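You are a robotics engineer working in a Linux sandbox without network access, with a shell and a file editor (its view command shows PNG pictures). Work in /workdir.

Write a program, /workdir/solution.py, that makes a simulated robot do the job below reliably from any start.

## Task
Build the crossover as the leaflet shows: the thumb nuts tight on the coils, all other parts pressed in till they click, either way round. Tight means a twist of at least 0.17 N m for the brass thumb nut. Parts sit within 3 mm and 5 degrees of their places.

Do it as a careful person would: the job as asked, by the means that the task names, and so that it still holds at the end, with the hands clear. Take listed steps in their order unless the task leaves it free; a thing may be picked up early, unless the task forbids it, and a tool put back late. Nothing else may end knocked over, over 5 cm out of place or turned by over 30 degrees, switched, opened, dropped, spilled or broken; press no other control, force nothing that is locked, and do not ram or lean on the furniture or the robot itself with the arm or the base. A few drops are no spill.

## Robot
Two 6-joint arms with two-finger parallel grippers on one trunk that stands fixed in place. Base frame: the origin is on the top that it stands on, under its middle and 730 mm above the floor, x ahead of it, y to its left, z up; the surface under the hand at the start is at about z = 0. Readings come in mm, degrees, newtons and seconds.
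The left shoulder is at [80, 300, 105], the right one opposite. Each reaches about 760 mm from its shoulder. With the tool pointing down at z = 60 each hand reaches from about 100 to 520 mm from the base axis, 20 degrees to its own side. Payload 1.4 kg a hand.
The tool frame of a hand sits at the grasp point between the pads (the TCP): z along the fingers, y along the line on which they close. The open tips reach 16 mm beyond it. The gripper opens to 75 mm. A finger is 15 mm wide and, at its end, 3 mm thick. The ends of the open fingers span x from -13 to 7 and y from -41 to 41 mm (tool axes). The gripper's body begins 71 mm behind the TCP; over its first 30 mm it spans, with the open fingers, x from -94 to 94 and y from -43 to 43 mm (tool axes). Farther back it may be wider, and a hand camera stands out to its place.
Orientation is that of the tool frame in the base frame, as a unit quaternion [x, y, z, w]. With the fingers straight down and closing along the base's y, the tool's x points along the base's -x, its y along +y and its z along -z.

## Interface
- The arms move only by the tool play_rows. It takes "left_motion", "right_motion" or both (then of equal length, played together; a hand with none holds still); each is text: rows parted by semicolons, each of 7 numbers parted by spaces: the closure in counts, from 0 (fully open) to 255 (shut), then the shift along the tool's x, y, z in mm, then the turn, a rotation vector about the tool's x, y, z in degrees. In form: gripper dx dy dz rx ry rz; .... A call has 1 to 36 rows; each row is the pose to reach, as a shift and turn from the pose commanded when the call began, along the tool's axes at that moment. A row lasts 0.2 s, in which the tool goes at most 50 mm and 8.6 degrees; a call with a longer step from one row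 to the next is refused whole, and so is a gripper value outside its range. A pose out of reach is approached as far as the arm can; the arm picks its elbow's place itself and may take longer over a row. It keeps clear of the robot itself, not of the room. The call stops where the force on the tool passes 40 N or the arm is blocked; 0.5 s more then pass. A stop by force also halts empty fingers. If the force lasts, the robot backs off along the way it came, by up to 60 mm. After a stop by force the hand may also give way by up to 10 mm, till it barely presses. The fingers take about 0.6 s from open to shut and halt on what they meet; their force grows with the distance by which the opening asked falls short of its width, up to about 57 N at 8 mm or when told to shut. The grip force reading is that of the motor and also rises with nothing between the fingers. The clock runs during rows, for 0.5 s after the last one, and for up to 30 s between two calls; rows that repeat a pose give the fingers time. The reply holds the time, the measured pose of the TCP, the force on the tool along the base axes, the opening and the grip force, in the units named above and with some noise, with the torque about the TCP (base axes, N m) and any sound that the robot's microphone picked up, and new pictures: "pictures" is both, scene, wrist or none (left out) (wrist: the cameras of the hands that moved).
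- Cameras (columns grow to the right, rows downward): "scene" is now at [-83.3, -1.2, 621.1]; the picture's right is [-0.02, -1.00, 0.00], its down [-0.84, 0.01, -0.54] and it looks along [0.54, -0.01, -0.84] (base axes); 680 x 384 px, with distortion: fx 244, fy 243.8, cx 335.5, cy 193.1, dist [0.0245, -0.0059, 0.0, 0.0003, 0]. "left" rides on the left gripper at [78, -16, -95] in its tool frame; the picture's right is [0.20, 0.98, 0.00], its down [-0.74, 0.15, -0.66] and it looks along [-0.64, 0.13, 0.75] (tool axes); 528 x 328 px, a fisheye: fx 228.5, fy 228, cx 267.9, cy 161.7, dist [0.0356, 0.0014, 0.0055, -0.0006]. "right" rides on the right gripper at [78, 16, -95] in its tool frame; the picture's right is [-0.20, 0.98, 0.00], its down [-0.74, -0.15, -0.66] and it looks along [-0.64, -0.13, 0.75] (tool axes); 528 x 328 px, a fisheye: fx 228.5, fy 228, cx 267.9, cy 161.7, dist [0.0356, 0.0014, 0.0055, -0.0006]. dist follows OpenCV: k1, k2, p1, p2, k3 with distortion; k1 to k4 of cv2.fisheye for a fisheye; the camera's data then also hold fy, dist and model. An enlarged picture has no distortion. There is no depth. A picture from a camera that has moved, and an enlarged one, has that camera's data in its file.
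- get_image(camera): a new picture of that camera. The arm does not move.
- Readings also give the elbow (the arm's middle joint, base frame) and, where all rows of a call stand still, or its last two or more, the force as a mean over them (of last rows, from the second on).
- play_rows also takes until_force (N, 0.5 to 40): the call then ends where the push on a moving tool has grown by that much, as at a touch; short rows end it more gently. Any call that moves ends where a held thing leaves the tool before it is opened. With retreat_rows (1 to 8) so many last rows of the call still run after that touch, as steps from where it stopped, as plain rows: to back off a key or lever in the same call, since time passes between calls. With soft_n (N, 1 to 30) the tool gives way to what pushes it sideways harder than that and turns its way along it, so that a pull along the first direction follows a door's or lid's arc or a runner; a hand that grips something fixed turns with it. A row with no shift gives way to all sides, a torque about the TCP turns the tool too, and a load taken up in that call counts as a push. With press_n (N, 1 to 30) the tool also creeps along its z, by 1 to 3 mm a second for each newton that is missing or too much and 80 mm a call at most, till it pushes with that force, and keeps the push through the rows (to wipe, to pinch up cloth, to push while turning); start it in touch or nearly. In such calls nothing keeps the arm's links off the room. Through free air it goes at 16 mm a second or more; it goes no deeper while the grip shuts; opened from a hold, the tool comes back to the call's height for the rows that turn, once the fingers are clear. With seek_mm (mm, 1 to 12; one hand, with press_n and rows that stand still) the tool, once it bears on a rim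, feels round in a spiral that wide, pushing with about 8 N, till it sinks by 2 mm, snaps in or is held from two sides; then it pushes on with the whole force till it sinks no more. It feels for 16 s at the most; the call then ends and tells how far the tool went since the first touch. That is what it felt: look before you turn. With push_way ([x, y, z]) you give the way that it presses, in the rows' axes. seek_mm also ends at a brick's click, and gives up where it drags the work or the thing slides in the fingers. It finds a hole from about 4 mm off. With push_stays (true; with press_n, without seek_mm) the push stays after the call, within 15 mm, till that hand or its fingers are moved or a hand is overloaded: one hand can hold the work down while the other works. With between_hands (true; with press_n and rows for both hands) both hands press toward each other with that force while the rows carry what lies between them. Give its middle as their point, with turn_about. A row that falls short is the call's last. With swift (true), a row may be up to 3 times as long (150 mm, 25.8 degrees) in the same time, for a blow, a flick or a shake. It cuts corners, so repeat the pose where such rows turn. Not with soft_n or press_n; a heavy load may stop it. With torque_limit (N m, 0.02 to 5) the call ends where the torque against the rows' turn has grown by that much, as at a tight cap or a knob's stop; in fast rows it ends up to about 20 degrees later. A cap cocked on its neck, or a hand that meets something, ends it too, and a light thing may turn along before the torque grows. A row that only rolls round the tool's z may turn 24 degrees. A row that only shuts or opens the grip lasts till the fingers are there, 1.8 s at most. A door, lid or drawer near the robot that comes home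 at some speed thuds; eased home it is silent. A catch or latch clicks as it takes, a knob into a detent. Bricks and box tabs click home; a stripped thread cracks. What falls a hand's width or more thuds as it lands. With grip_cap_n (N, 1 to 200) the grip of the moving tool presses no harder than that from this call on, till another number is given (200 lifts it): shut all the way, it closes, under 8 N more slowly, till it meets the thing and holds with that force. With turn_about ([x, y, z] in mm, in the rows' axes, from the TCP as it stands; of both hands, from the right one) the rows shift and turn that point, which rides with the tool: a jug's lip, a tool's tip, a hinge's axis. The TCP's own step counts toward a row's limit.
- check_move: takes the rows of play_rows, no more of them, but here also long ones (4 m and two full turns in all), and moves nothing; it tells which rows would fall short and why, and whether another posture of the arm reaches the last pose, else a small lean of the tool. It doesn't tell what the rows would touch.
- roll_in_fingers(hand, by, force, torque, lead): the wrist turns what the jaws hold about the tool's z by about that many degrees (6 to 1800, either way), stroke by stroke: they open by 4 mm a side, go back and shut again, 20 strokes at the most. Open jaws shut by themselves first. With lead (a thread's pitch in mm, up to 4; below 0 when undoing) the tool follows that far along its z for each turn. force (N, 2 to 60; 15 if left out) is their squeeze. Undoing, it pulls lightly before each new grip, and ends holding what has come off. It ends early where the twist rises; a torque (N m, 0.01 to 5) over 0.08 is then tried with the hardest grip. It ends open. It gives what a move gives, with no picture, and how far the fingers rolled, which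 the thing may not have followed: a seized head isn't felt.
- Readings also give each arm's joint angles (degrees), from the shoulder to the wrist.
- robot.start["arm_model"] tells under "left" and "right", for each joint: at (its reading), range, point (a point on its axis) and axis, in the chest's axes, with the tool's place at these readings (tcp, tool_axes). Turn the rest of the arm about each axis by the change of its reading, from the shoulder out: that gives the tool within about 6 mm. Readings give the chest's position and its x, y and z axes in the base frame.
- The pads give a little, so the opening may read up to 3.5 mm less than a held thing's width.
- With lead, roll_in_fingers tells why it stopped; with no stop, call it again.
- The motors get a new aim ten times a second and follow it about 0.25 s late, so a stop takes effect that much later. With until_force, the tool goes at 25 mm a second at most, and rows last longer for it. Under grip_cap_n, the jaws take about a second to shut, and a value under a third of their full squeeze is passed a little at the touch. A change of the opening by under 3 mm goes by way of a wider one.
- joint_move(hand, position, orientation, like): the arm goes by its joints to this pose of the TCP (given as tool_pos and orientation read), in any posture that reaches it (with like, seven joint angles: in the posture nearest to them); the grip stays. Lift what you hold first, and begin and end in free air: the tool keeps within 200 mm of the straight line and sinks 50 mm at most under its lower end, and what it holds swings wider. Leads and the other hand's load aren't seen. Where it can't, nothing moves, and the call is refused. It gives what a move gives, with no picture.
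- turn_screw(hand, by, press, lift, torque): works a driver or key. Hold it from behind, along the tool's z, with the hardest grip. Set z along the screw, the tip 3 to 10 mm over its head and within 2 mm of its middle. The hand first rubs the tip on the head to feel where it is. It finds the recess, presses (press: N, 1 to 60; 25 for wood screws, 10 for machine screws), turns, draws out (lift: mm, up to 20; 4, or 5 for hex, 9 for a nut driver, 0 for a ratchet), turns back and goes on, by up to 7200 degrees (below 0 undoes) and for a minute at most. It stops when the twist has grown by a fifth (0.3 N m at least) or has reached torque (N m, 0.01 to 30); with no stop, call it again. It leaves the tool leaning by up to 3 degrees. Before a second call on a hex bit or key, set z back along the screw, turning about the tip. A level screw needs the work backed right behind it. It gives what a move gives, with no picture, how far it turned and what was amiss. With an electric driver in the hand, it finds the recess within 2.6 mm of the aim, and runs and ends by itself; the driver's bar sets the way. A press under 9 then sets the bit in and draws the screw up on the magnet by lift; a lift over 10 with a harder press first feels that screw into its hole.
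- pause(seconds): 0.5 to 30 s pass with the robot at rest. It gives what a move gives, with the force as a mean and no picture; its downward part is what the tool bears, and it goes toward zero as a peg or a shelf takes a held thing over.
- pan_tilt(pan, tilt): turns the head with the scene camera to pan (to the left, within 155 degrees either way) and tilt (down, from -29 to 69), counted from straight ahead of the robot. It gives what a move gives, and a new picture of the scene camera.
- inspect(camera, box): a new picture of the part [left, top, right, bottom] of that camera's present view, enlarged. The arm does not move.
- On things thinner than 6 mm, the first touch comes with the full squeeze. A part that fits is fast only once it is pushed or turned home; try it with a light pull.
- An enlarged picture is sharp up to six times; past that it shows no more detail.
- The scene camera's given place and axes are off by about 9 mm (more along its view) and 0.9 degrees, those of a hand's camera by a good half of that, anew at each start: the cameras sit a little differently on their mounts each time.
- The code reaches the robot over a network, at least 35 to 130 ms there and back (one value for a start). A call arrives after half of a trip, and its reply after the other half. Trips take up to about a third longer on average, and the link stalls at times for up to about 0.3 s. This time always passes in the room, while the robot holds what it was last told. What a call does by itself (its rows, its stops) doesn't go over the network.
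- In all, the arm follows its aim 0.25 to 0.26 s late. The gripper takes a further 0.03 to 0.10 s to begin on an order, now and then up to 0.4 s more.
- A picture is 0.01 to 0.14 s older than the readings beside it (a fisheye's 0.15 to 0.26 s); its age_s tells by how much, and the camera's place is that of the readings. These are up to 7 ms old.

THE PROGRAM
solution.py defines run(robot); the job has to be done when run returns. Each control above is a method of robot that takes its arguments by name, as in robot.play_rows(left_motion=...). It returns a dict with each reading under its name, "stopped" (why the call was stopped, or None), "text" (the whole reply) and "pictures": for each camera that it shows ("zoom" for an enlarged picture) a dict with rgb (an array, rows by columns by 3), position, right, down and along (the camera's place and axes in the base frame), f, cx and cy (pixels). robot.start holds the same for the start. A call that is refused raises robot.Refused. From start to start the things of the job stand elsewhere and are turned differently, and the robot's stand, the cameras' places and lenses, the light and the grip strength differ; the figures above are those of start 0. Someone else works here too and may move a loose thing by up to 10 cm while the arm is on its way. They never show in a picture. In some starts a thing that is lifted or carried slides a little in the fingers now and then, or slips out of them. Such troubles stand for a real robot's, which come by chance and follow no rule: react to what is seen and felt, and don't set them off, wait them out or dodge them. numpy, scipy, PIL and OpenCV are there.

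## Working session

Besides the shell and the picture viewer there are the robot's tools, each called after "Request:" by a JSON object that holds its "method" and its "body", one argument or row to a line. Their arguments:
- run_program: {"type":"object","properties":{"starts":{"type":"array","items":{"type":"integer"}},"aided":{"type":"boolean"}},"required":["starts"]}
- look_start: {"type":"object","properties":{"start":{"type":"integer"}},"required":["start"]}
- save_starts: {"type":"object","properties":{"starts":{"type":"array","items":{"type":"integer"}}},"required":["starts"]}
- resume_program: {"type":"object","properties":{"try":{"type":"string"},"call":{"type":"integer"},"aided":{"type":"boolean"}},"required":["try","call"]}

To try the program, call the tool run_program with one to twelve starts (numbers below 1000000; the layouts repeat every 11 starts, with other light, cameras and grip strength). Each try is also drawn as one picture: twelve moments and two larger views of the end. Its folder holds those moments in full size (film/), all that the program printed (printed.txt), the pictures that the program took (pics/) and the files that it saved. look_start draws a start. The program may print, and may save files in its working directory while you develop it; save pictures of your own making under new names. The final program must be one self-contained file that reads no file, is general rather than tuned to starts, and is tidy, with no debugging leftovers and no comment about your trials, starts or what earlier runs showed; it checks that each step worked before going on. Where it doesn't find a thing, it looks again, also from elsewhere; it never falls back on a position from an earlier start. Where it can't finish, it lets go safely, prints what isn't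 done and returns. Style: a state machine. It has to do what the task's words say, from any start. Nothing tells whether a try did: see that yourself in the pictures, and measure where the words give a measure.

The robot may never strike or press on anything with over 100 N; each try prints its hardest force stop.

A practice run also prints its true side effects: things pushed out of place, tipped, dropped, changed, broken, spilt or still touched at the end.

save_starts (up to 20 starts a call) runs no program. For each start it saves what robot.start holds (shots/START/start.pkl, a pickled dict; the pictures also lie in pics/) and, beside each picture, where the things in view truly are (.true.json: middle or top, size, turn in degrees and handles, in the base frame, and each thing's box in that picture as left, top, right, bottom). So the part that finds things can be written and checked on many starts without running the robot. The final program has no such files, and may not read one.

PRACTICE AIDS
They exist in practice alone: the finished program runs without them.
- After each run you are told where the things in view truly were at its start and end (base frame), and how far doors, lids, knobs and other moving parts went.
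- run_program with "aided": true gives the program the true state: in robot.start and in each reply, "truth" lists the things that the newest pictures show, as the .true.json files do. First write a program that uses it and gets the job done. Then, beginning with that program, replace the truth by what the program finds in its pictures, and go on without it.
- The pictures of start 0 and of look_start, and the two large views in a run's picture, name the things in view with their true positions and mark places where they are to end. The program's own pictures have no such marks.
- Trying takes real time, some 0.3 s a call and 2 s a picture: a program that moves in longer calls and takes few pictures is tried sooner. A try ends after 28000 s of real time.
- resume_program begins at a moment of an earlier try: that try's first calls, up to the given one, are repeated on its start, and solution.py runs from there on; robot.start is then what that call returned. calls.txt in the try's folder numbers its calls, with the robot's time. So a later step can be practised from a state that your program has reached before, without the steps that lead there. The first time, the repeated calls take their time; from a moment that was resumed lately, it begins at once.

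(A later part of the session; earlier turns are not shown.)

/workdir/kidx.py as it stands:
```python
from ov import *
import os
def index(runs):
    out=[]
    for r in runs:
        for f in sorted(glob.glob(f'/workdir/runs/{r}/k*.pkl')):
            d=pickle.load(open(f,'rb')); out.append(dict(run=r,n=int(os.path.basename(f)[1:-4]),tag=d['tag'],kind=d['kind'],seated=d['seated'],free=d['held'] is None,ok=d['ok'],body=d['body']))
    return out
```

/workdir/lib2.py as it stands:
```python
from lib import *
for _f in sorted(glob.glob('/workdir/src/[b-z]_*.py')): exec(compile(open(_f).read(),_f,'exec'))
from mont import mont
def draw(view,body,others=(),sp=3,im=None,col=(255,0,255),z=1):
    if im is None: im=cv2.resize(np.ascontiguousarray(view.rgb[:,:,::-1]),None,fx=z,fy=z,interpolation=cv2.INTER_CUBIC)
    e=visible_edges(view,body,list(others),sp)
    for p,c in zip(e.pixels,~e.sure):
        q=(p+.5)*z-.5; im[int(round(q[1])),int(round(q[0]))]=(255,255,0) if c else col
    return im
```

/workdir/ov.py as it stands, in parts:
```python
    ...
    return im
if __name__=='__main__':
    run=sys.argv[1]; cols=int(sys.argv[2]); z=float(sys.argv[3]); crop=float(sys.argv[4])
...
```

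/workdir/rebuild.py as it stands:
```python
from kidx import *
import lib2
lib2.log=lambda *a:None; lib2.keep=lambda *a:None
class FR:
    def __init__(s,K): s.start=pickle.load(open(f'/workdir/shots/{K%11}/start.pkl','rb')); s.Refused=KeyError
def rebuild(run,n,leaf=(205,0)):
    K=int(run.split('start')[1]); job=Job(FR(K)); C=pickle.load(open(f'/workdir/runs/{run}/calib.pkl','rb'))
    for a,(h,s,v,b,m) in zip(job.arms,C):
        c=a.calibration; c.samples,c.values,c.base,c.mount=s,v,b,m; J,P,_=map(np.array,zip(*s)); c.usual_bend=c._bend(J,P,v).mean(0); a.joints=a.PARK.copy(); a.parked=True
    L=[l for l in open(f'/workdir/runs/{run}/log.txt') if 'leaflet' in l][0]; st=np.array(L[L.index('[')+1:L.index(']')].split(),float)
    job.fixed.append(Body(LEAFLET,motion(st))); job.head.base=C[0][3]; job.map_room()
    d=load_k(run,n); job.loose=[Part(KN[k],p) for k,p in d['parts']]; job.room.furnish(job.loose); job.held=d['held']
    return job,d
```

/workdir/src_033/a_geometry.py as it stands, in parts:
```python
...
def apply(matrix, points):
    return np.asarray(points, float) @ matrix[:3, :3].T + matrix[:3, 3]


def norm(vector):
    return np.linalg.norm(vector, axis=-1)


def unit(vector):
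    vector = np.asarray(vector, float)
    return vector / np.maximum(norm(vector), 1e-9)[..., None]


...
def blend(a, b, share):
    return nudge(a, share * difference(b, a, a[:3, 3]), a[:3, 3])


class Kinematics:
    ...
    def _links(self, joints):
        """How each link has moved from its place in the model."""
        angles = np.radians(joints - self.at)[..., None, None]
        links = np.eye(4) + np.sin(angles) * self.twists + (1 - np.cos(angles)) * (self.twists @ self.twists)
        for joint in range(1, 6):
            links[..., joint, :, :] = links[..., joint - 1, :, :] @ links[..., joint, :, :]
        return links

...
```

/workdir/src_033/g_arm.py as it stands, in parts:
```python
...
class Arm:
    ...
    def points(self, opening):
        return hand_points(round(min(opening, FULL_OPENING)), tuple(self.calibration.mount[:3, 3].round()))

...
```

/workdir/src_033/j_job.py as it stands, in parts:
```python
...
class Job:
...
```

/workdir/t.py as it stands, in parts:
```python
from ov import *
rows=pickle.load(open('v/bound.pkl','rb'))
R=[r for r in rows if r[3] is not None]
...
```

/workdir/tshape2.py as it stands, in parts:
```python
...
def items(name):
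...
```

View /workdir/v/m.png

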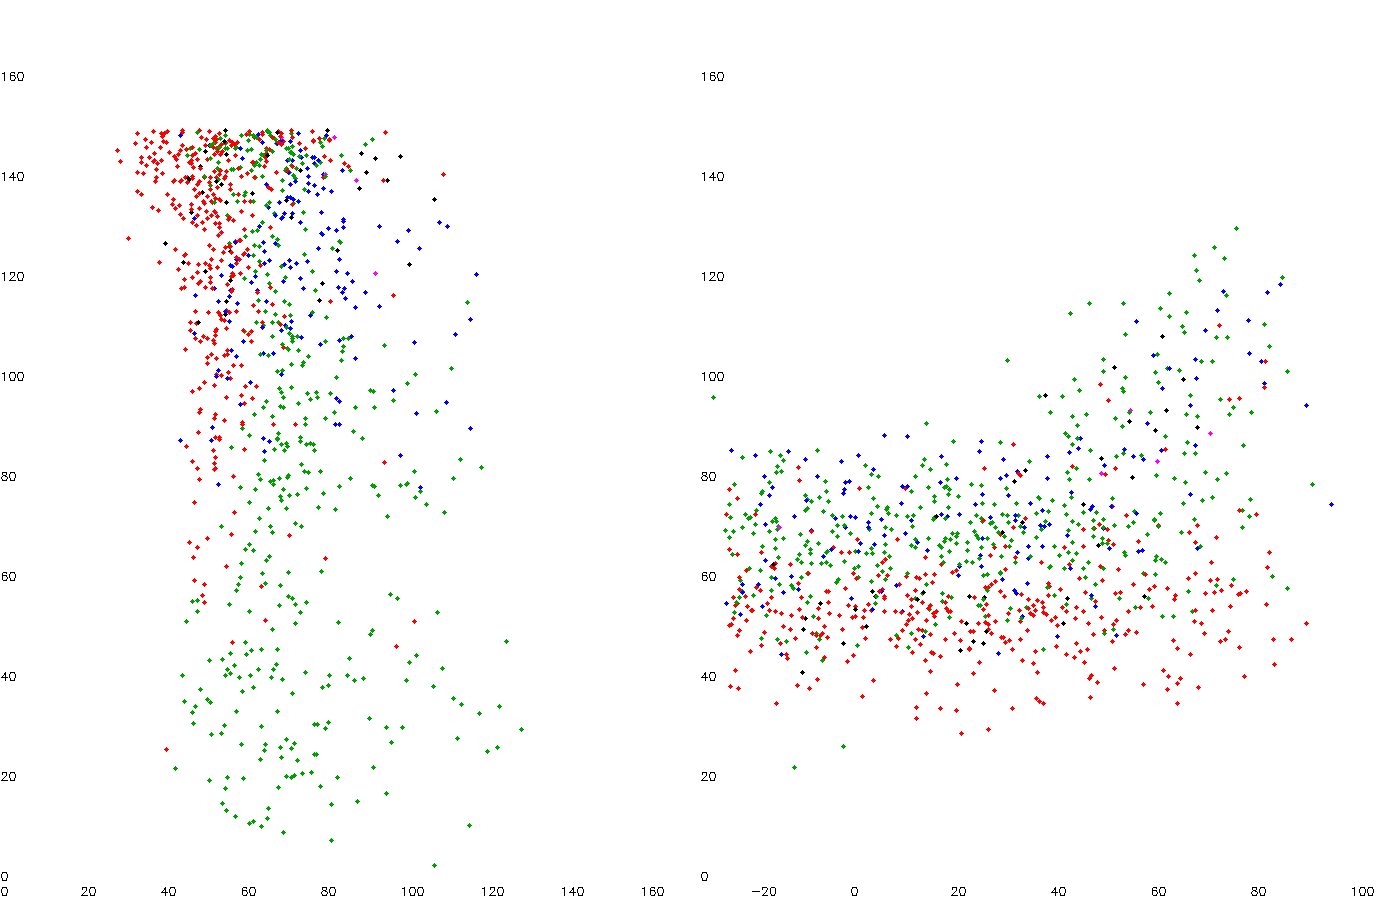

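```bash
cd /workdir && cat > tself.py <<'E'
from rebuild import *
rows=pickle.load(open('v/bound.pkl','rb'))
job=Job(FR(1)); KK={a.hand:a.kinematics for a in job.arms}
R=[r for r in rows if r[3] is not None]; n=len(R)
T=np.array([blend(r[2],r[3],.5) for r in R]); side=np.array([1 if r[0]=='left' else -1 for r in R]); op=np.array([r[1] for r in R])
T[:,0,3]-=60; T[:,1,3]-=300*side
J=np.array([(r[4]+r[5])/2 for r in R])
EL=np.array([apply(KK[r[0]]._links(j)[1],KK[r[0]].points[2])-(60,300*s,0) for r,j,s in zip(R,J,side)])
WP=np.array([apply(KK[r[0]]._links(j)[2],KK[r[0]].points[3])-(60,300*s,0) for r,j,s in zip(R,J,side)])
K=KK['right']; print('wrist in tool',K.wrist_in_tool,K.lengths)
W=T[:,:3,:3]@K.wrist_in_tool+T[:,:3,3]; out=unit(W*(1,1,0)); lat=np.cross(Z,out); SH=20*out+105*Z
def seg(a,b,k): return [np.array(a,float)+(np.array(b,float)-a)*t for t in np.linspace(0,1,k)]
def boxd(P,h): q=np.abs(P)-h; return norm(np.maximum(q,0))+np.minimum(q.max(-1),0)
P0=dict(pa=36,pb=100,ph=20,r1=36,h1=70,r2=35,l2=35,r3=28,
 mf=10,mf2=12,mc=20,cx=78,cz=-95,mr=12,bx0=-94,bx1=5,by=43,bz0=-71,bz1=-101,mb=10,mx=-44,mm=40,mw=45,fy=23,fx=7)
def model(p,full=False):
    g=dict(zip(P0,p)); G=[]
    def add(pts,r): G.append((np.array(pts,float)[None].repeat(n,0),r))
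    add([(0,0,0)]*2,g['mf']); add([(0,0,0)]*2,g['mf']); add([(0,0,0)]*2,g['mf2']); add([(0,0,0)]*2,g['mf2']); add([(0,0,0)]*2,g['mf2'])
    for k,(x,y,z) in enumerate(((3,2,14),(4,6,-11),(g['fx'],(6+g['fy'])/2,-35),(g['fx'],g['fy'],-60),(-65,4,-60))):
        G[k][0][:]=(x,0,z); G[k][0][:,:,1]=(op[:,None]/2+y)*(1,-1)
    add([(g['cx'],0,g['cz'])],g['mc']); G[-1][0][:,0,1]=-16*side
    add(seg((g['cx'],0,g['cz']),(-20,0,-150),5)[1:],g['mr'])
    add([(x,y,z) for x in np.linspace(g['bx0'],g['bx1'],4) for y in np.linspace(-g['by'],g['by'],4) for z in (g['bz0'],g['bz1'])],g['mb'])
    add(seg((g['mx'],0,-110),(g['mx'],0,-160),3),g['mm']); add([K.wrist_in_tool],g['mw'])
    D=[]
    for pts,r in G:
        P=pts@T[:,:3,:3].swapaxes(1,2)+T[:,None,:3,3]
        d1=boxd(P,np.array([g['pa'],g['pb'],g['ph']]))
        d2=boxd(np.stack([norm(P[...,:2]),P[...,2]],-1),np.array([g['r1'],g['h1']]))
        Q=P-SH[:,None]; a=(Q*lat[:,None]).sum(-1); d3=boxd(np.stack([norm(Q-a[...,None]*lat[:,None]),a],-1),np.array([g['r2'],g['l2']]))
        u=(EL-SH)[:,None]; t=np.clip((Q*u).sum(-1)/(u*u).sum(-1),0,1); d4=norm(Q-t[...,None]*u)-g['r3']
        D.append(np.stack([d1,d2,d3,d4],-1).min(1)-r)
    D=np.stack(D,1)
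    return D if full else D.min((1,2))
if __name__=='__main__':
    p0=np.array(list(P0.values()),float)
    f=least_squares(lambda p:np.r_[model(p),(p-p0)/15],p0,loss='soft_l1',f_scale=2)
    print({k:round(v,1) for k,v in zip(P0,f.x)}); r=model(f.x); print(np.percentile(r,[0,1,5,25,50,75,95,99,100]).round(1))
    D=model(f.x,True); idx=D.reshape(n,-1).argmin(1); import collections
    for k,c in sorted(collections.Counter(idx).items()): print('hand',k//4,'body',k%4,c,np.percentile(r[idx==k],[0,50,100]).round(1))
    for i in np.argsort(-r)[:10]: print(r[i].round(),T[i,:3,3].round(),J[i].round(),side[i],idx[i]//4,idx[i]%4)
E
OMP_NUM_THREADS=1 python tself.py
```

```text
wrist in tool [ -43.91   -0.   -166.31] [264.08 252.18  74.01]
{'pa': np.float64(77.5), 'pb': np.float64(144.6), 'ph': np.float64(92.7), 'r1': np.float64(36.0), 'h1': np.float64(70.0), 'r2': np.float64(90.1), 'l2': np.float64(37.8), 'r3': np.float64(80.7), 'mf': np.float64(-32.5), 'mf2': np.float64(-25.1), 'mc': np.float64(-16.2), 'cx': np.float64(73.4), 'cz': np.float64(-112.0), 'mr': np.float64(-37.7), 'bx0': np.float64(-45.4), 'bx1': np.float64(6.8), 'by': np.float64(60.0), 'bz0': np.float64(-44.0), 'bz1': np.float64(-73.7), 'mb': np.float64(-34.8), 'mx': np.float64(-92.0), 'mm': np.float64(6.3), 'mw': np.float64(-11.6), 'fy': np.float64(11.2), 'fx': np.float64(-6.0)}
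[-19.2 -12.4  -6.6  -2.1  -0.1   2.2   7.   15.1  77.9]
hand 0 body 0 67 [-19.2  -0.4  76.7]
hand 0 body 2 4 [-3.5  0.8  2.1]
hand 0 body 3 2 [3.1 3.7 4.4]
hand 1 body 0 13 [-17.3   0.7  13.8]
hand 1 body 2 10 [-4.8  0.7  1.6]
hand 1 body 3 6 [-0.4  1.9  5.8]
hand 2 body 0 28 [-6.1  2.7 20.4]
hand 2 body 2 17 [-4.  -2.2  6.1]
hand 3 body 0 1 [0.7 0.7 0.7]
hand 3 body 2 15 [-5.8 -0.3  1.7]
hand 3 body 3 1 [2.2 2.2 2.2]
hand 4 body 0 2 [ 4.7  8.6 12.5]
hand 5 body 0 14 [-7.5  0.3  7.9]
hand 5 body 2 85 [-6.8 -0.5  8.7]
hand 5 body 3 217 [-14.3   0.2   9.6]
hand 6 body 3 2 [-0.4 -0.1  0.3]
hand 7 body 0 61 [-8.2 -0.7 77.9]
hand 7 body 2 174 [-2.7 -0.  19.4]
hand 7 body 3 212 [-6. -0.  8.]
hand 8 body 0 6 [-12.6  -3.2   5.8]
hand 8 body 2 14 [-2.8  0.5 13.2]
hand 8 body 3 1 [-6.6 -6.6 -6.6]
hand 9 body 2 3 [-3.2  0.1  2.4]
78.0 [   5. -232.   27.] [ 74.  22. 109.  79.  84.  93.] 1 7 0
77.0 [ 95. 212.  28.] [ 83.  35. 100.  81. 108. -26.] -1 0 0
67.0 [  -6. -237.   33.] [ 73.  12. 119.  69.  78.  95.] 1 7 0
20.0 [ 11. 157.  49.] [ 65. -14. 137.  64.  83.  58.] -1 2 0
19.0 [87. 79. 35.] [ 52.   7. 130.  74.  84. -55.] -1 7 2
18.0 [91. 89. 53.] [ 77.   5. 132.  75. 103. -48.] -1 7 2
17.0 [92. 95. 22.] [ 74.  15. 131.  74.  98. -72.] -1 7 0
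17.0 [  33. -149.   36.] [ 56.   6. 129.  70.  83.  54.] 1 2 0
16.0 [ -3. 147.  81.] [ 51. -23. 140.  66.  64.  31.] -1 7 2
16.0 [  38. -142.   22.] [ 54.   6. 131.  73.  87.  90.] 1 0 0
```

```bash
cd /workdir && wc -l src/*.py && cat src/a_geometry.py src/f_room.py src/g_arm.py
```

```text
   188 src/a_geometry.py
   128 src/b_solids.py
   257 src/c_things.py
   248 src/d_vision.py
   230 src/e_finding.py
    88 src/f_room.py
   272 src/g_arm.py
   148 src/h_planner.py
    69 src/i_head.py
   718 src/j_job.py
  2346 total
import functools
import itertools
from collections import Counter
from dataclasses import dataclass

import cv2
import numpy as np
from numpy.linalg import inv as inverse
from scipy import ndimage
from scipy.optimize import least_squares
from scipy.spatial import ConvexHull
from scipy.spatial.transform import Rotation

# ----------------------------------------------------------------------------
# Geometry. Poses are 4 x 4 matrices; lengths are in mm, angles in degrees.
# ----------------------------------------------------------------------------

X, Y, Z = np.eye(3)
DOWN = np.diag([-1.0, 1.0, -1.0])
HANDS = ("left", "right")


def pose(rotation=None, position=(0, 0, 0)):
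    matrix = np.eye(4)
    matrix[:3, 3] = position
    if rotation is not None:
        matrix[:3, :3] = rotation
    return matrix


def shift(x=0.0, y=0.0, z=0.0):
    return pose(None, (x, y, z))


def turn(vector):
    """Rotation matrix of a rotation vector."""
    return cv2.Rodrigues(np.radians(np.asarray(vector, float)))[0]


def spin(x=0.0, y=0.0, z=0.0):
    return pose(turn((x, y, z)))


def turn_vector(rotation):
    return Rotation.from_matrix(rotation[..., :3, :3]).as_rotvec(degrees=True)


def step_of(matrix):
    """The shift and the turn of one pose or of a stack of them."""
    return np.concatenate([matrix[..., :3, 3], turn_vector(matrix)], -1)


def motion(step):
    """The pose of a shift step[:3] and a turn step[3:]."""
    return pose(turn(step[3:]), step[:3])


def apply(matrix, points):
    return np.asarray(points, float) @ matrix[:3, :3].T + matrix[:3, 3]


def norm(vector):
    return np.linalg.norm(vector, axis=-1)


def unit(vector):
    vector = np.asarray(vector, float)
    return vector / np.maximum(norm(vector), 1e-9)[..., None]


def angle_between(a, b):
    return float(np.degrees(np.arccos(np.clip(unit(a) @ unit(b), -1, 1))))


def wrap(angle, period=360.0):
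    return (angle + period / 2) % period - period / 2


def align(a, b):
    """The smallest rotation that takes direction a to direction b."""
    axis = np.cross(a, b)
    if norm(axis) < 1e-6:
        axis = np.cross(a, X if abs(a[0]) < 0.9 else Y)
    return turn(unit(axis) * angle_between(a, b))


def nudge(matrix, step, pivot):
    """The pose after a world shift step[:3] and a turn step[3:] about the pivot."""
    rotation = turn(step[3:])
    return pose(rotation, pivot + step[:3] - rotation @ pivot) @ matrix


def difference(a, b, pivot):
    """The step that nudges pose b into pose a."""
    delta = a @ inverse(b)
    return np.r_[apply(delta, pivot) - pivot, turn_vector(delta)]


def along_ray(matrix, eye, ray, level):
    """A pose moved on to a ray from an eye, at a given height."""
    return pose(matrix[:3, :3], eye + ray * (level - eye[2]) / ray[2])


def blend(a, b, share):
    return nudge(a, share * difference(b, a, a[:3, 3]), a[:3, 3])


class Kinematics:
    """Closed-form kinematics of one arm, taken from the robot's own arm model.

    The joints are swing, shoulder, elbow, wrist pitch, wrist yaw and roll.
    """

    JOINTS = [0, 1, 3, 4, 5, 6]

    def __init__(self, model, chest):
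        self.at = np.array(model["at"])[self.JOINTS]
        self.low, self.high = np.array(model["range"])[self.JOINTS].T
        self.points = apply(chest, np.array(model["point"])[self.JOINTS])
        self.axes = unit(np.array(model["axis"])[self.JOINTS] @ chest[:3, :3].T)
        tool_axes = Rotation.from_matrix(np.array(model["tool_axes"]).T).as_matrix()
        self.home = chest @ pose(tool_axes, model["tcp"])
        base, shoulder, elbow, pitch, yaw, roll = self.points
        wrist = roll + self.axes[5] * ((yaw - roll) @ self.axes[5])
        out = np.cross(self.axes[1], Z)
        self.base = np.r_[base[:2], shoulder[2]]
        self.shoulder_out = (shoulder - base) @ out
        links = np.array([elbow - shoulder, pitch - elbow, wrist - pitch])
        self.lengths = norm(links)
        self.wrist_in_tool = apply(inverse(self.home), wrist)
        self.signs = np.array([self.axes[0, 2], 1, 1, 1, -self.axes[4] @ out,
                               self.axes[5] @ self.home[:3, 2]]).round()
        self.zero = self.at - self.signs * self._angles(self.home[None])[0]
        self.mast = self.zero[0] + self.signs[0] * np.degrees(np.arctan2(-base[1], -base[0]))
        self.twists = np.zeros((6, 4, 4))
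        self.twists[:, :3, :3] = np.cross(np.eye(3), self.axes[:, None])
        self.twists[:, :3, 3] = np.cross(self.points, self.axes)

    def _angles(self, tools):
        rotation = tools[:, :3, :3]
        wrist = rotation @ self.wrist_in_tool + tools[:, :3, 3] - self.base
        swing = np.arctan2(wrist[:, 1], wrist[:, 0])
        out = np.stack([np.cos(swing), np.sin(swing), 0 * swing], 1)
        side = np.cross(Z, out)
        along = rotation[:, :, 2]
        yaw = -np.arcsin(np.clip((along * side).sum(1), -1, 1))
        dip = np.arctan2(-along[:, 2], (along * out).sum(1))
        back = -np.sin(dip)[:, None] * out - np.cos(dip)[:, None] * Z
        roll = np.arctan2(-(rotation[:, :, 1] * back).sum(1), (rotation[:, :, 0] * back).sum(1))
        upper, fore, hand = self.lengths
        reach = norm(wrist[:, :2]) - self.shoulder_out - hand * np.cos(dip)
        rise = wrist[:, 2] + hand * np.sin(dip)
        cosine = (reach ** 2 + rise ** 2 - upper ** 2 - fore ** 2) / (2 * upper * fore)
        bend = np.arccos(np.where(np.abs(cosine) <= 1, cosine, np.nan))
        lift = np.arctan2(rise, reach) + np.arctan2(fore * np.sin(bend), upper + fore * np.cos(bend))
        return np.degrees(np.stack([swing, -lift, bend, dip + lift - bend, yaw, roll], 1))

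    def solve(self, tools):
        """Joint angles for one tool pose or a stack of them; NaN where out of reach."""
        tools = np.asarray(tools)
        joints = self.zero + self.signs * self._angles(tools.reshape(-1, 4, 4))
        return joints.reshape(*tools.shape[:-2], 6)

    def margin(self, joints):
        """Degrees left to the nearest joint limit, to a swing into the mast or to a stretched elbow."""
        room = np.minimum(joints - self.low, self.high - joints)
        room[..., 0] = np.minimum(room[..., 0], np.abs(joints[..., 0] - self.mast) - 15)
        room[..., 2] = np.minimum(room[..., 2], joints[..., 2] - 30)
        return np.nan_to_num(room.min(-1), nan=-90.0)

    def _links(self, joints):
        """How each link has moved from its place in the model."""
        angles = np.radians(joints - self.at)[..., None, None]
        links = np.eye(4) + np.sin(angles) * self.twists + (1 - np.cos(angles)) * (self.twists @ self.twists)
        for joint in range(1, 6):
            links[..., joint, :, :] = links[..., joint - 1, :, :] @ links[..., joint, :, :]
        return links

    def tool(self, joints):
        return self._links(joints)[..., -1, :, :] @ self.home

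    def levers(self, joints, point):
        """How fast a point of the tool moves with each joint, in mm to the radian."""
        links = self._links(joints)
        place = links[..., -1:, :3, :] @ (self.home @ np.r_[point, 1])
        axes = (links[..., :3, :3] @ self.axes[..., None])[..., 0]
        pivots = (links[..., :3, :3] @ self.points[..., None])[..., 0] + links[..., :3, 3]
        return np.cross(axes, place - pivots)


# ----------------------------------------------------------------------------
# The hand's shape, and the room that there is for it.
# ----------------------------------------------------------------------------

TIP, FULL_OPENING = 16.0, 75.0
FINGER_SECTIONS = np.array([  # z, back x, front x, thickness
    (TIP, -1.4, 2.2, 0.3), (15, -4.7, 7, 2.8), (0, -19.9, 7, 5), (-11, -28.6, 7, 6.4), (-60, -67.5, 7, 23)])
PALM = [box("finger", (77, 200), -80, -57, (-31.5, 0))]


def finger_solids(opening):
    """Both fingers in the tool's frame, from the tips backwards."""
    def corners(section, side):
        z, back, front, thickness = section
        inner = opening / 2 + 0.036 * (TIP - z)
        return [(x, side * y, z) for x, depth in ((back, min(thickness, 2)), (front, thickness))
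                for y in (inner, inner + depth)]

    return [Hull("finger", corners(a, side) + corners(b, side))
            for a, b in zip(FINGER_SECTIONS, FINGER_SECTIONS[1:]) for side in (-1, 1)]


def lattice(low, high, spacing):
    """Points that fill a box, its corners included."""
    ticks = [np.linspace(a, b, int(np.ceil((b - a) / spacing)) + 1) for a, b in zip(low, high)]
    return np.stack(np.meshgrid(*ticks), -1).reshape(-1, len(low))


@functools.cache
def hand_points(opening, camera):
    """Points on the hand and along its camera's line of sight, in the tool's frame."""
    camera, fingers = np.array(camera), []
    for z in (TIP, 14.5, 10, 5, -1, -7, -13, -21, -31, -44, -58):
        back, front, thickness = (np.interp(-z, -FINGER_SECTIONS[:, 0], FINGER_SECTIONS[:, i]) for i in (1, 2, 3))
        outer = opening / 2 + 0.036 * (TIP - z) + thickness
        fingers.append(lattice((back, opening / 2, z), (front, outer, z), 6.5 - 0.16 * z))
    fingers = np.vstack(fingers)
    return np.vstack([fingers, fingers * (1, -1, 1),
                      lattice((-94, -43, -71), (5, 43, -71), 15), lattice((-94, -43, -101), (5, 43, -101), 45),
                      lattice((-80, -35, -220), (-10, 35, -140), 80),
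                      lattice(camera + (-12, -16, -26), camera + (22, 16, 8), 17),
                      np.linspace(camera, camera / 5, 10)])


FURNITURE = [box("wood", (600, 300), TABLE_TOP, 92, (-212, 522)),  # a workbench and a case beside the table
             box("black", (400, 300), TABLE_TOP, 150, (335, -563))]
MAST = [Drum("black", 55, 0, 620)]
PEDESTAL = [Drum("black", 54, 0, 160), box("black", (78, 204), 0, 20)]  # of an arm


class Room:
    """A height map of all that the hands must keep clear of."""

    CELL = 2.0
    LOW, HIGH = np.array([-480, -660]), np.array([420, 620])

    def __init__(self, fixed):
        self.fixed = np.full(((self.HIGH - self.LOW) / self.CELL).astype(int), TABLE_TOP, np.float32)
        for body in fixed:
            self._paint(self.fixed, body)
        self.furnish([])

    def _paint(self, heights, body):
        for solid in body.solids:
            cells = np.clip((apply(body.pose, solid.points)[:, :2] - self.LOW) // self.CELL, 0, np.array(heights.shape) - 1)
            cells = lattice(cells.min(0), cells.max(0), 1).round().astype(int)
            points = np.c_[self.LOW + self.CELL * (cells + 0.5), np.zeros(len(cells))]
            eye = points.mean(0) + 5e4 * Z
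            rays = unit(points - eye)
            depth = cast([Body([solid], body.pose)], eye, rays)[0]
            heights[tuple(cells.T)] = np.maximum(heights[tuple(cells.T)], eye[2] + depth * rays[:, 2])

    def furnish(self, parts):
        """Put these parts on the map in place of the earlier ones."""
        heights = self.fixed.copy()
        for part in parts:
            self._paint(heights, part)
        self.maps = [cv2.dilate(heights, cv2.getStructuringElement(cv2.MORPH_ELLIPSE, (size, size))) for size in (3, 9)]

    def clearance(self, poses, points):
        """Least height of a body's points over the map at each pose, with a narrow and a wide berth sideways."""
        to_cells = np.diag([1 / self.CELL, 1 / self.CELL, 1, 1]) @ shift(*-self.LOW)
        points = np.c_[points, np.ones(len(points))].T.astype(np.float32)
        x, y, z = (to_cells @ poses)[:, :3].swapaxes(0, 1).astype(np.float32) @ points
        cells = x.astype(np.int32) * self.fixed.shape[1] + y.astype(np.int32)
        return np.array([(z - heights.take(cells, mode="clip")).min(-1) for heights in self.maps])


# ----------------------------------------------------------------------------
# The arms. Their readings are off by degrees, so each is calibrated against the
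# board, and from then on is told where to go in the board's frame.
# ----------------------------------------------------------------------------

class Trouble(Exception):
    """A step did not work."""


class Calibration:
    """Where the tool truly is for given joint readings.

    The rows of its values are the joints' offsets, their flex under gravity,
    their play under gravity and under friction, and errors of the base and the tool.
    """

    USUAL = np.array([[0] * 6, [0, 0.6, 0.2, 0.4, 0.3, 0], [0, 0, 0, 0.1, 0.2, 0], [0] * 6,
                      [0, 0, 0, 0, -0.5, 0], [-0.85, 0, 0.2, 0, -1.15, 0]])
    SPREADS = np.array([[2.5] * 6, [1.5] * 6, [0.3] * 6, [0.15] * 6,
                        [15, 15, 8, 0.3, 0.3, 1.5], [1, 1, 1, 0.4, 0.4, 0.4]])
    MASS_CENTRE = (-30, 0, -90)

    def __init__(self, kinematics, mount):
        self.kinematics, self.mount = kinematics, mount
        self.base, self.residual = np.eye(4), np.eye(4)
        self.values, self.usual_bend = self.USUAL, np.zeros(6)
        self.samples = []

    def _bend(self, joints, play, values):
        load = -self.kinematics.levers(joints, self.MASS_CENTRE)[..., 2] / 300
        return values[0] + values[1] * load + values[2] * np.tanh(30 * load) + values[3] * play

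    def _model(self, joints, play, values):
        bent = self.kinematics.tool(joints + self._bend(joints, play, values))
        return self.base @ motion(values[4]) @ bent @ motion(values[5])

    def tool(self, joints, play=0.0):
        return self.residual @ self._model(joints, play, self.values)

    def joints(self, tools, play=0.0, rounds=3):
        """The readings at which the tool truly has these poses."""
        base = self.residual @ self.base @ motion(self.values[4])
        bent = self.kinematics.solve(inverse(base) @ tools @ inverse(motion(self.values[5])))
        joints = bent - self.usual_bend
        for _ in range(rounds):
            joints = bent - self._bend(joints, play, self.values)
        return joints

    def add(self, joints, play, camera):
        """Fit the values anew with one more pose of the camera."""
        self.samples.append((joints, play, camera))
        joints, play, cameras = (np.array(column) for column in zip(*self.samples))
        seen = self.mount @ inverse(cameras)

        def misfit(flat):
            values = flat.reshape(6, 6)
            errors = step_of(seen @ self._model(joints, play, values)) / np.repeat((0.6, 0.2), 3)
            return np.r_[errors.ravel(), ((values - self.USUAL) / self.SPREADS).ravel()]

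        fit = least_squares(misfit, self.values.ravel(), x_scale=self.SPREADS.ravel(), loss="soft_l1",
                            f_scale=2.5, max_nfev=10)
        self.values = fit.x.reshape(6, 6)
        self.usual_bend = self._bend(joints, play, self.values).mean(0)
        log('  calib', np.abs(fit.fun[:-36].reshape(-1, 6)).max(0) * np.repeat((0.6, 0.2), 3))  #DEV


class Arm:
    """One arm with its gripper and its camera."""

    PARK = np.array([0, -50, 110, 50, 90, 0.0])
    STIFFNESS = np.array([80, 80, 80, 9, 10, 8.0])  # N m to the radian
    FRICTION = np.array([0.15, 0.15, 0.28, 0.23, 0.15, 0.15])  # degrees by which a joint trails its command
    PLAY = 0.13

    def __init__(self, robot, hand):
        start = robot.start
        self.robot, self.hand = robot, hand
        self.kinematics = Kinematics(start["arm_model"][hand],
                                     pose(np.array(start["chest axes"]).T, start["chest position"]))
        self.lens, self.light = start["pictures"][hand], 0.0
        self.command = self._measured(start)
        self.drawn_mount = inverse(self.command) @ camera_pose(self.lens)
        self.calibration = Calibration(self.kinematics, self.drawn_mount)
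        self.joints = self.aim = self.kinematics.solve(self.command)
        self.play, self.sag = np.zeros((2, 6))
        self.closure, self.parked, self.clicked = 0.0, False, False
        self._note(start)

    def _measured(self, reply):
        return pose(Rotation.from_quat(reply[f"{self.hand}_orientation"]).as_matrix(), reply[f"{self.hand}_tool_pos"])

    def _play_at(self, joints):
        return np.clip(self.play + (joints - self.joints) / self.PLAY, -1, 1)

    def _note(self, reply):
        joints = self.kinematics.solve(self._measured(reply))
        self.play, self.joints = self._play_at(joints), joints
        self.opening = reply[f"{self.hand}_gripper_width"]
        self.moment = np.array(reply[f"{self.hand}_moment"])
        self.stopped = reply.get("stopped")
        self.clicked |= "snap" in str(reply.get("heard"))

    @property
    def tool(self):
        return self.calibration.tool(self.joints, self.play)

    @property
    def goal(self):
        """The pose that it was last sent to."""
        return self.calibration.tool(self.aim, self.play)

    @property
    def camera(self):
        return self.tool @ self.calibration.mount

    @property
    def pedestal(self):
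        calibration = self.calibration
        return Body(PEDESTAL, calibration.base @ motion(calibration.values[4]) @ shift(*self.kinematics.base[:2]))

    def find_mount(self, views):
        """Place the camera on the hand by the fingers, which alone stay sharp in the mean of its pictures."""
        views = [view for view in views if view.f == views[0].f and (view.middle == views[0].middle).all()]
        grey = np.mean([view.rgb for view in views], axis=0).max(-1)
        tool = pose(DOWN, (0, 0, 100))
        view = View(dict(rgb=np.dstack([grey] * 3), f=views[0].f, cx=views[0].middle[0], cy=views[0].middle[1]),
                    tool @ self.drawn_mount)
        fingers, others = finger_solids(self.opening), [Body(PALM, tool), Body([box("mat", (1e4, 1e4), -1, 0)], np.eye(4))]
        guess = search_pose(view, [tool], fingers, others, 36, 2, 5)
        fit = fit_pose(view, Body(fingers, guess), others, information(6, 0.3), (2, 1.3, 0.8), 4, tool)
        log('  fingers', round(fit.support, 2), step_of(inverse(view.pose) @ fit.pose))  #DEV
        if fit.support > 0.6:
            self.calibration.mount = inverse(fit.pose) @ view.pose
        return fit.support > 0.6

    def points(self, opening):
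        return hand_points(round(min(opening, FULL_OPENING)), tuple(self.calibration.mount[:3, 3].round()))

    def margin(self, tools):
        return self.kinematics.margin(self.calibration.joints(tools, rounds=0))

    def rows(self, path, reach=40.0, swing=8.0):
        """Joint angles along a path, so spaced that no row goes or turns too far."""
        rows = []
        for start, end in zip(path, path[1:]):
            shares = np.linspace(0, 1, 17)
            tools = self.kinematics.tool(start + shares[:, None] * (end - start))
            steps = step_of(inverse(tools[:-1]) @ tools[1:])
            length = np.r_[0, np.cumsum(np.maximum(norm(steps[:, :3]) / reach, norm(steps[:, 3:]) / swing))]
            marks = np.linspace(0, length[-1], max(1, int(np.ceil(length[-1]))) + 1)[1:]
            rows += [start + share * (end - start) for share in np.interp(marks, length, shares)]
        return rows

    def send(self, rows, closures=None, **options):
        """Play rows of commanded joint angles."""
        tools = self.kinematics.tool(np.clip(rows, self.kinematics.low + 0.2, self.kinematics.high - 0.2))
        closures = np.broadcast_to(self.closure if closures is None else closures, len(rows))
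        self.parked = False
        for batch in np.array_split(np.arange(len(rows)), -(-len(rows) // 36)):
            table = np.c_[closures[batch], step_of(inverse(self.command) @ tools[batch])]
            text = ";".join(" ".join(f"{number:.3f}" for number in row) for row in table)
            reply = self.robot.play_rows(**{f"{self.hand}_motion": text}, **options)
            self._note(reply)
            self.closure, self.command = closures[batch[-1]], tools[batch[-1]]
            track(self, reply)  #DEV
            if self.stopped or any("out of reach" in key for key in reply):
                self.command, self.aim = self._measured(reply), self.joints
                self.stopped = self.stopped or "out of reach"
                return

    def follow(self, path, push=0.0, free=True):
        """Go through these joint readings, then push down with so many newtons.

        In free air, a share of what is left of the way is taken as sag and made up for from then on.
        """
        path = np.array(path)
        if np.isnan(path).any():
            raise Trouble("a pose is out of reach")
        path = np.clip(path, self.kinematics.low + 1, self.kinematics.high - 1)
        way = path[-1] - self.joints
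        lead = self.sag + np.clip(0.8 * way, -self.FRICTION, self.FRICTION)
        load = np.degrees(-self.kinematics.levers(path[-1], (0, 0, TIP))[:, 2] / 1000 / self.STIFFNESS)
        forces = np.linspace(0, push, int(np.ceil(push / 3)) + 1)[1:, None]
        rows = self.rows([self.kinematics.solve(self.command), *(path + lead), *(path[-1] + lead + forces * load)])
        self.aim = path[-1]
        self.send(rows + rows[-1:])
        if self.stopped:
            raise Trouble(f"the {self.hand} arm was stopped: {self.stopped}")
        if free and not push:
            gain = np.interp(np.abs(way).max(), (3, 15), (0.4, 0.7))
            self.sag = np.clip(self.sag + gain * np.clip(self.aim - self.joints, -2, 2), -3, 3)

    def glide(self, tool, speed=100.0, **options):
        """Go straight to a pose, at so many mm a second."""
        start = self.goal
        count = int(norm(tool[:3, 3] - start[:3, 3]) / (0.2 * speed)) + 1
        tools = np.array([blend(start, tool, (step + 1) / count) for step in range(count)])
        play = self._play_at(self.calibration.joints(tool, self.play))
        self.follow(self.calibration.joints(tools, play), **options)

    def settle(self, tool, within, speed=100.0):
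        """Go to a pose in free air and correct till the readings agree."""
        for _ in range(3):
            self.glide(tool, speed)
            if norm((self.tool - tool)[:3, 3]) < within:
                break

    def twist(self, path, limit=None):
        """Turn along a path of joint readings: swiftly, or slowly till the twist reaches a limit."""
        rows = path + self.sag
        if limit:
            self.send([*rows, rows[-1]], torque_limit=limit)
        else:
            self.send([*rows[1:-1:2], rows[-1], rows[-1]], swift=True)
        if not self.stopped:
            self.aim = path[-1]

    def unwind(self):
        """Take the command back to where the hand is, so that it does not spring when it lets go."""
        self.follow([self.joints], free=False)

    def travel(self, joints, room, points):
        """Go by the joints, drawing the arm up and in as far as it takes to stay clear."""
        best = None
        for share in (0, 0.08, 0.16, 0.3, 0.5):
            ends = np.array([self.joints, joints])
            drawn = ends + share * (self.PARK - ends) * (0, 1, 1, 0, 0, 0)
            path = np.array([ends[0], *drawn, ends[1]] if share else ends)
            room_left = room.clearance(self.calibration.tool(np.array([ends[0], *self.rows(path, 10, 4)])), points)[1]
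            spare = room_left.min() - min(20, room_left[0] - 2, room_left[-1] - 2)
            if best is None or spare > best[0] + 2:
                best = spare, path
            if spare >= 0:
                break
        log('  travel', self.hand, 'share', share, 'spare', round(best[0], 1))  #DEV
        self.follow(best[1][1:])

    def park(self, room=None):
        """Rest high up, out of the way of the other arm and of the scene camera."""
        if self.parked:
            return
        self.calibration.residual = np.eye(4)
        if room:
            self.travel(self.PARK, room, self.points(self.opening))
        else:
            self.follow([self.PARK])
        self.command = self.kinematics.tool(self.PARK + self.sag)
        self._note(self.robot.joint_move(
            hand=self.hand, position=self.command[:3, 3].tolist(),
            orientation=Rotation.from_matrix(self.command[:3, :3]).as_quat().tolist()))
        self.parked = True

    @staticmethod
    def closure_for(opening):
        return float(np.clip(255 * (1 - opening / FULL_OPENING), 0, 255))

    def grip(self, opening):
        """Open or shut the fingers where they are."""
        self.send([self.kinematics.solve(self.command)], self.closure_for(opening))

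    def look(self, point, radius):
        """An enlarged picture of what lies within a radius of a point."""
        local = apply(inverse(self.camera), point)
        centre = np.array([self.lens["cx"], self.lens["cy"]])
        middle = centre + self.lens["f"] * np.radians(angle_between(local, Z)) * unit(local[:2])
        size = np.array(self.lens["rgb"].shape[1::-1])
        half = np.clip(self.lens["f"] * np.arctan(radius / norm(local)), 44, size.min() / 2)
        middle = np.clip(middle, half, size - half)
        reply = self.robot.inspect(camera=self.hand, box=[int(edge) for edge in (*(middle - half), *(middle + half))])
        return View(reply["pictures"]["zoom"], self.camera, self.light)
```

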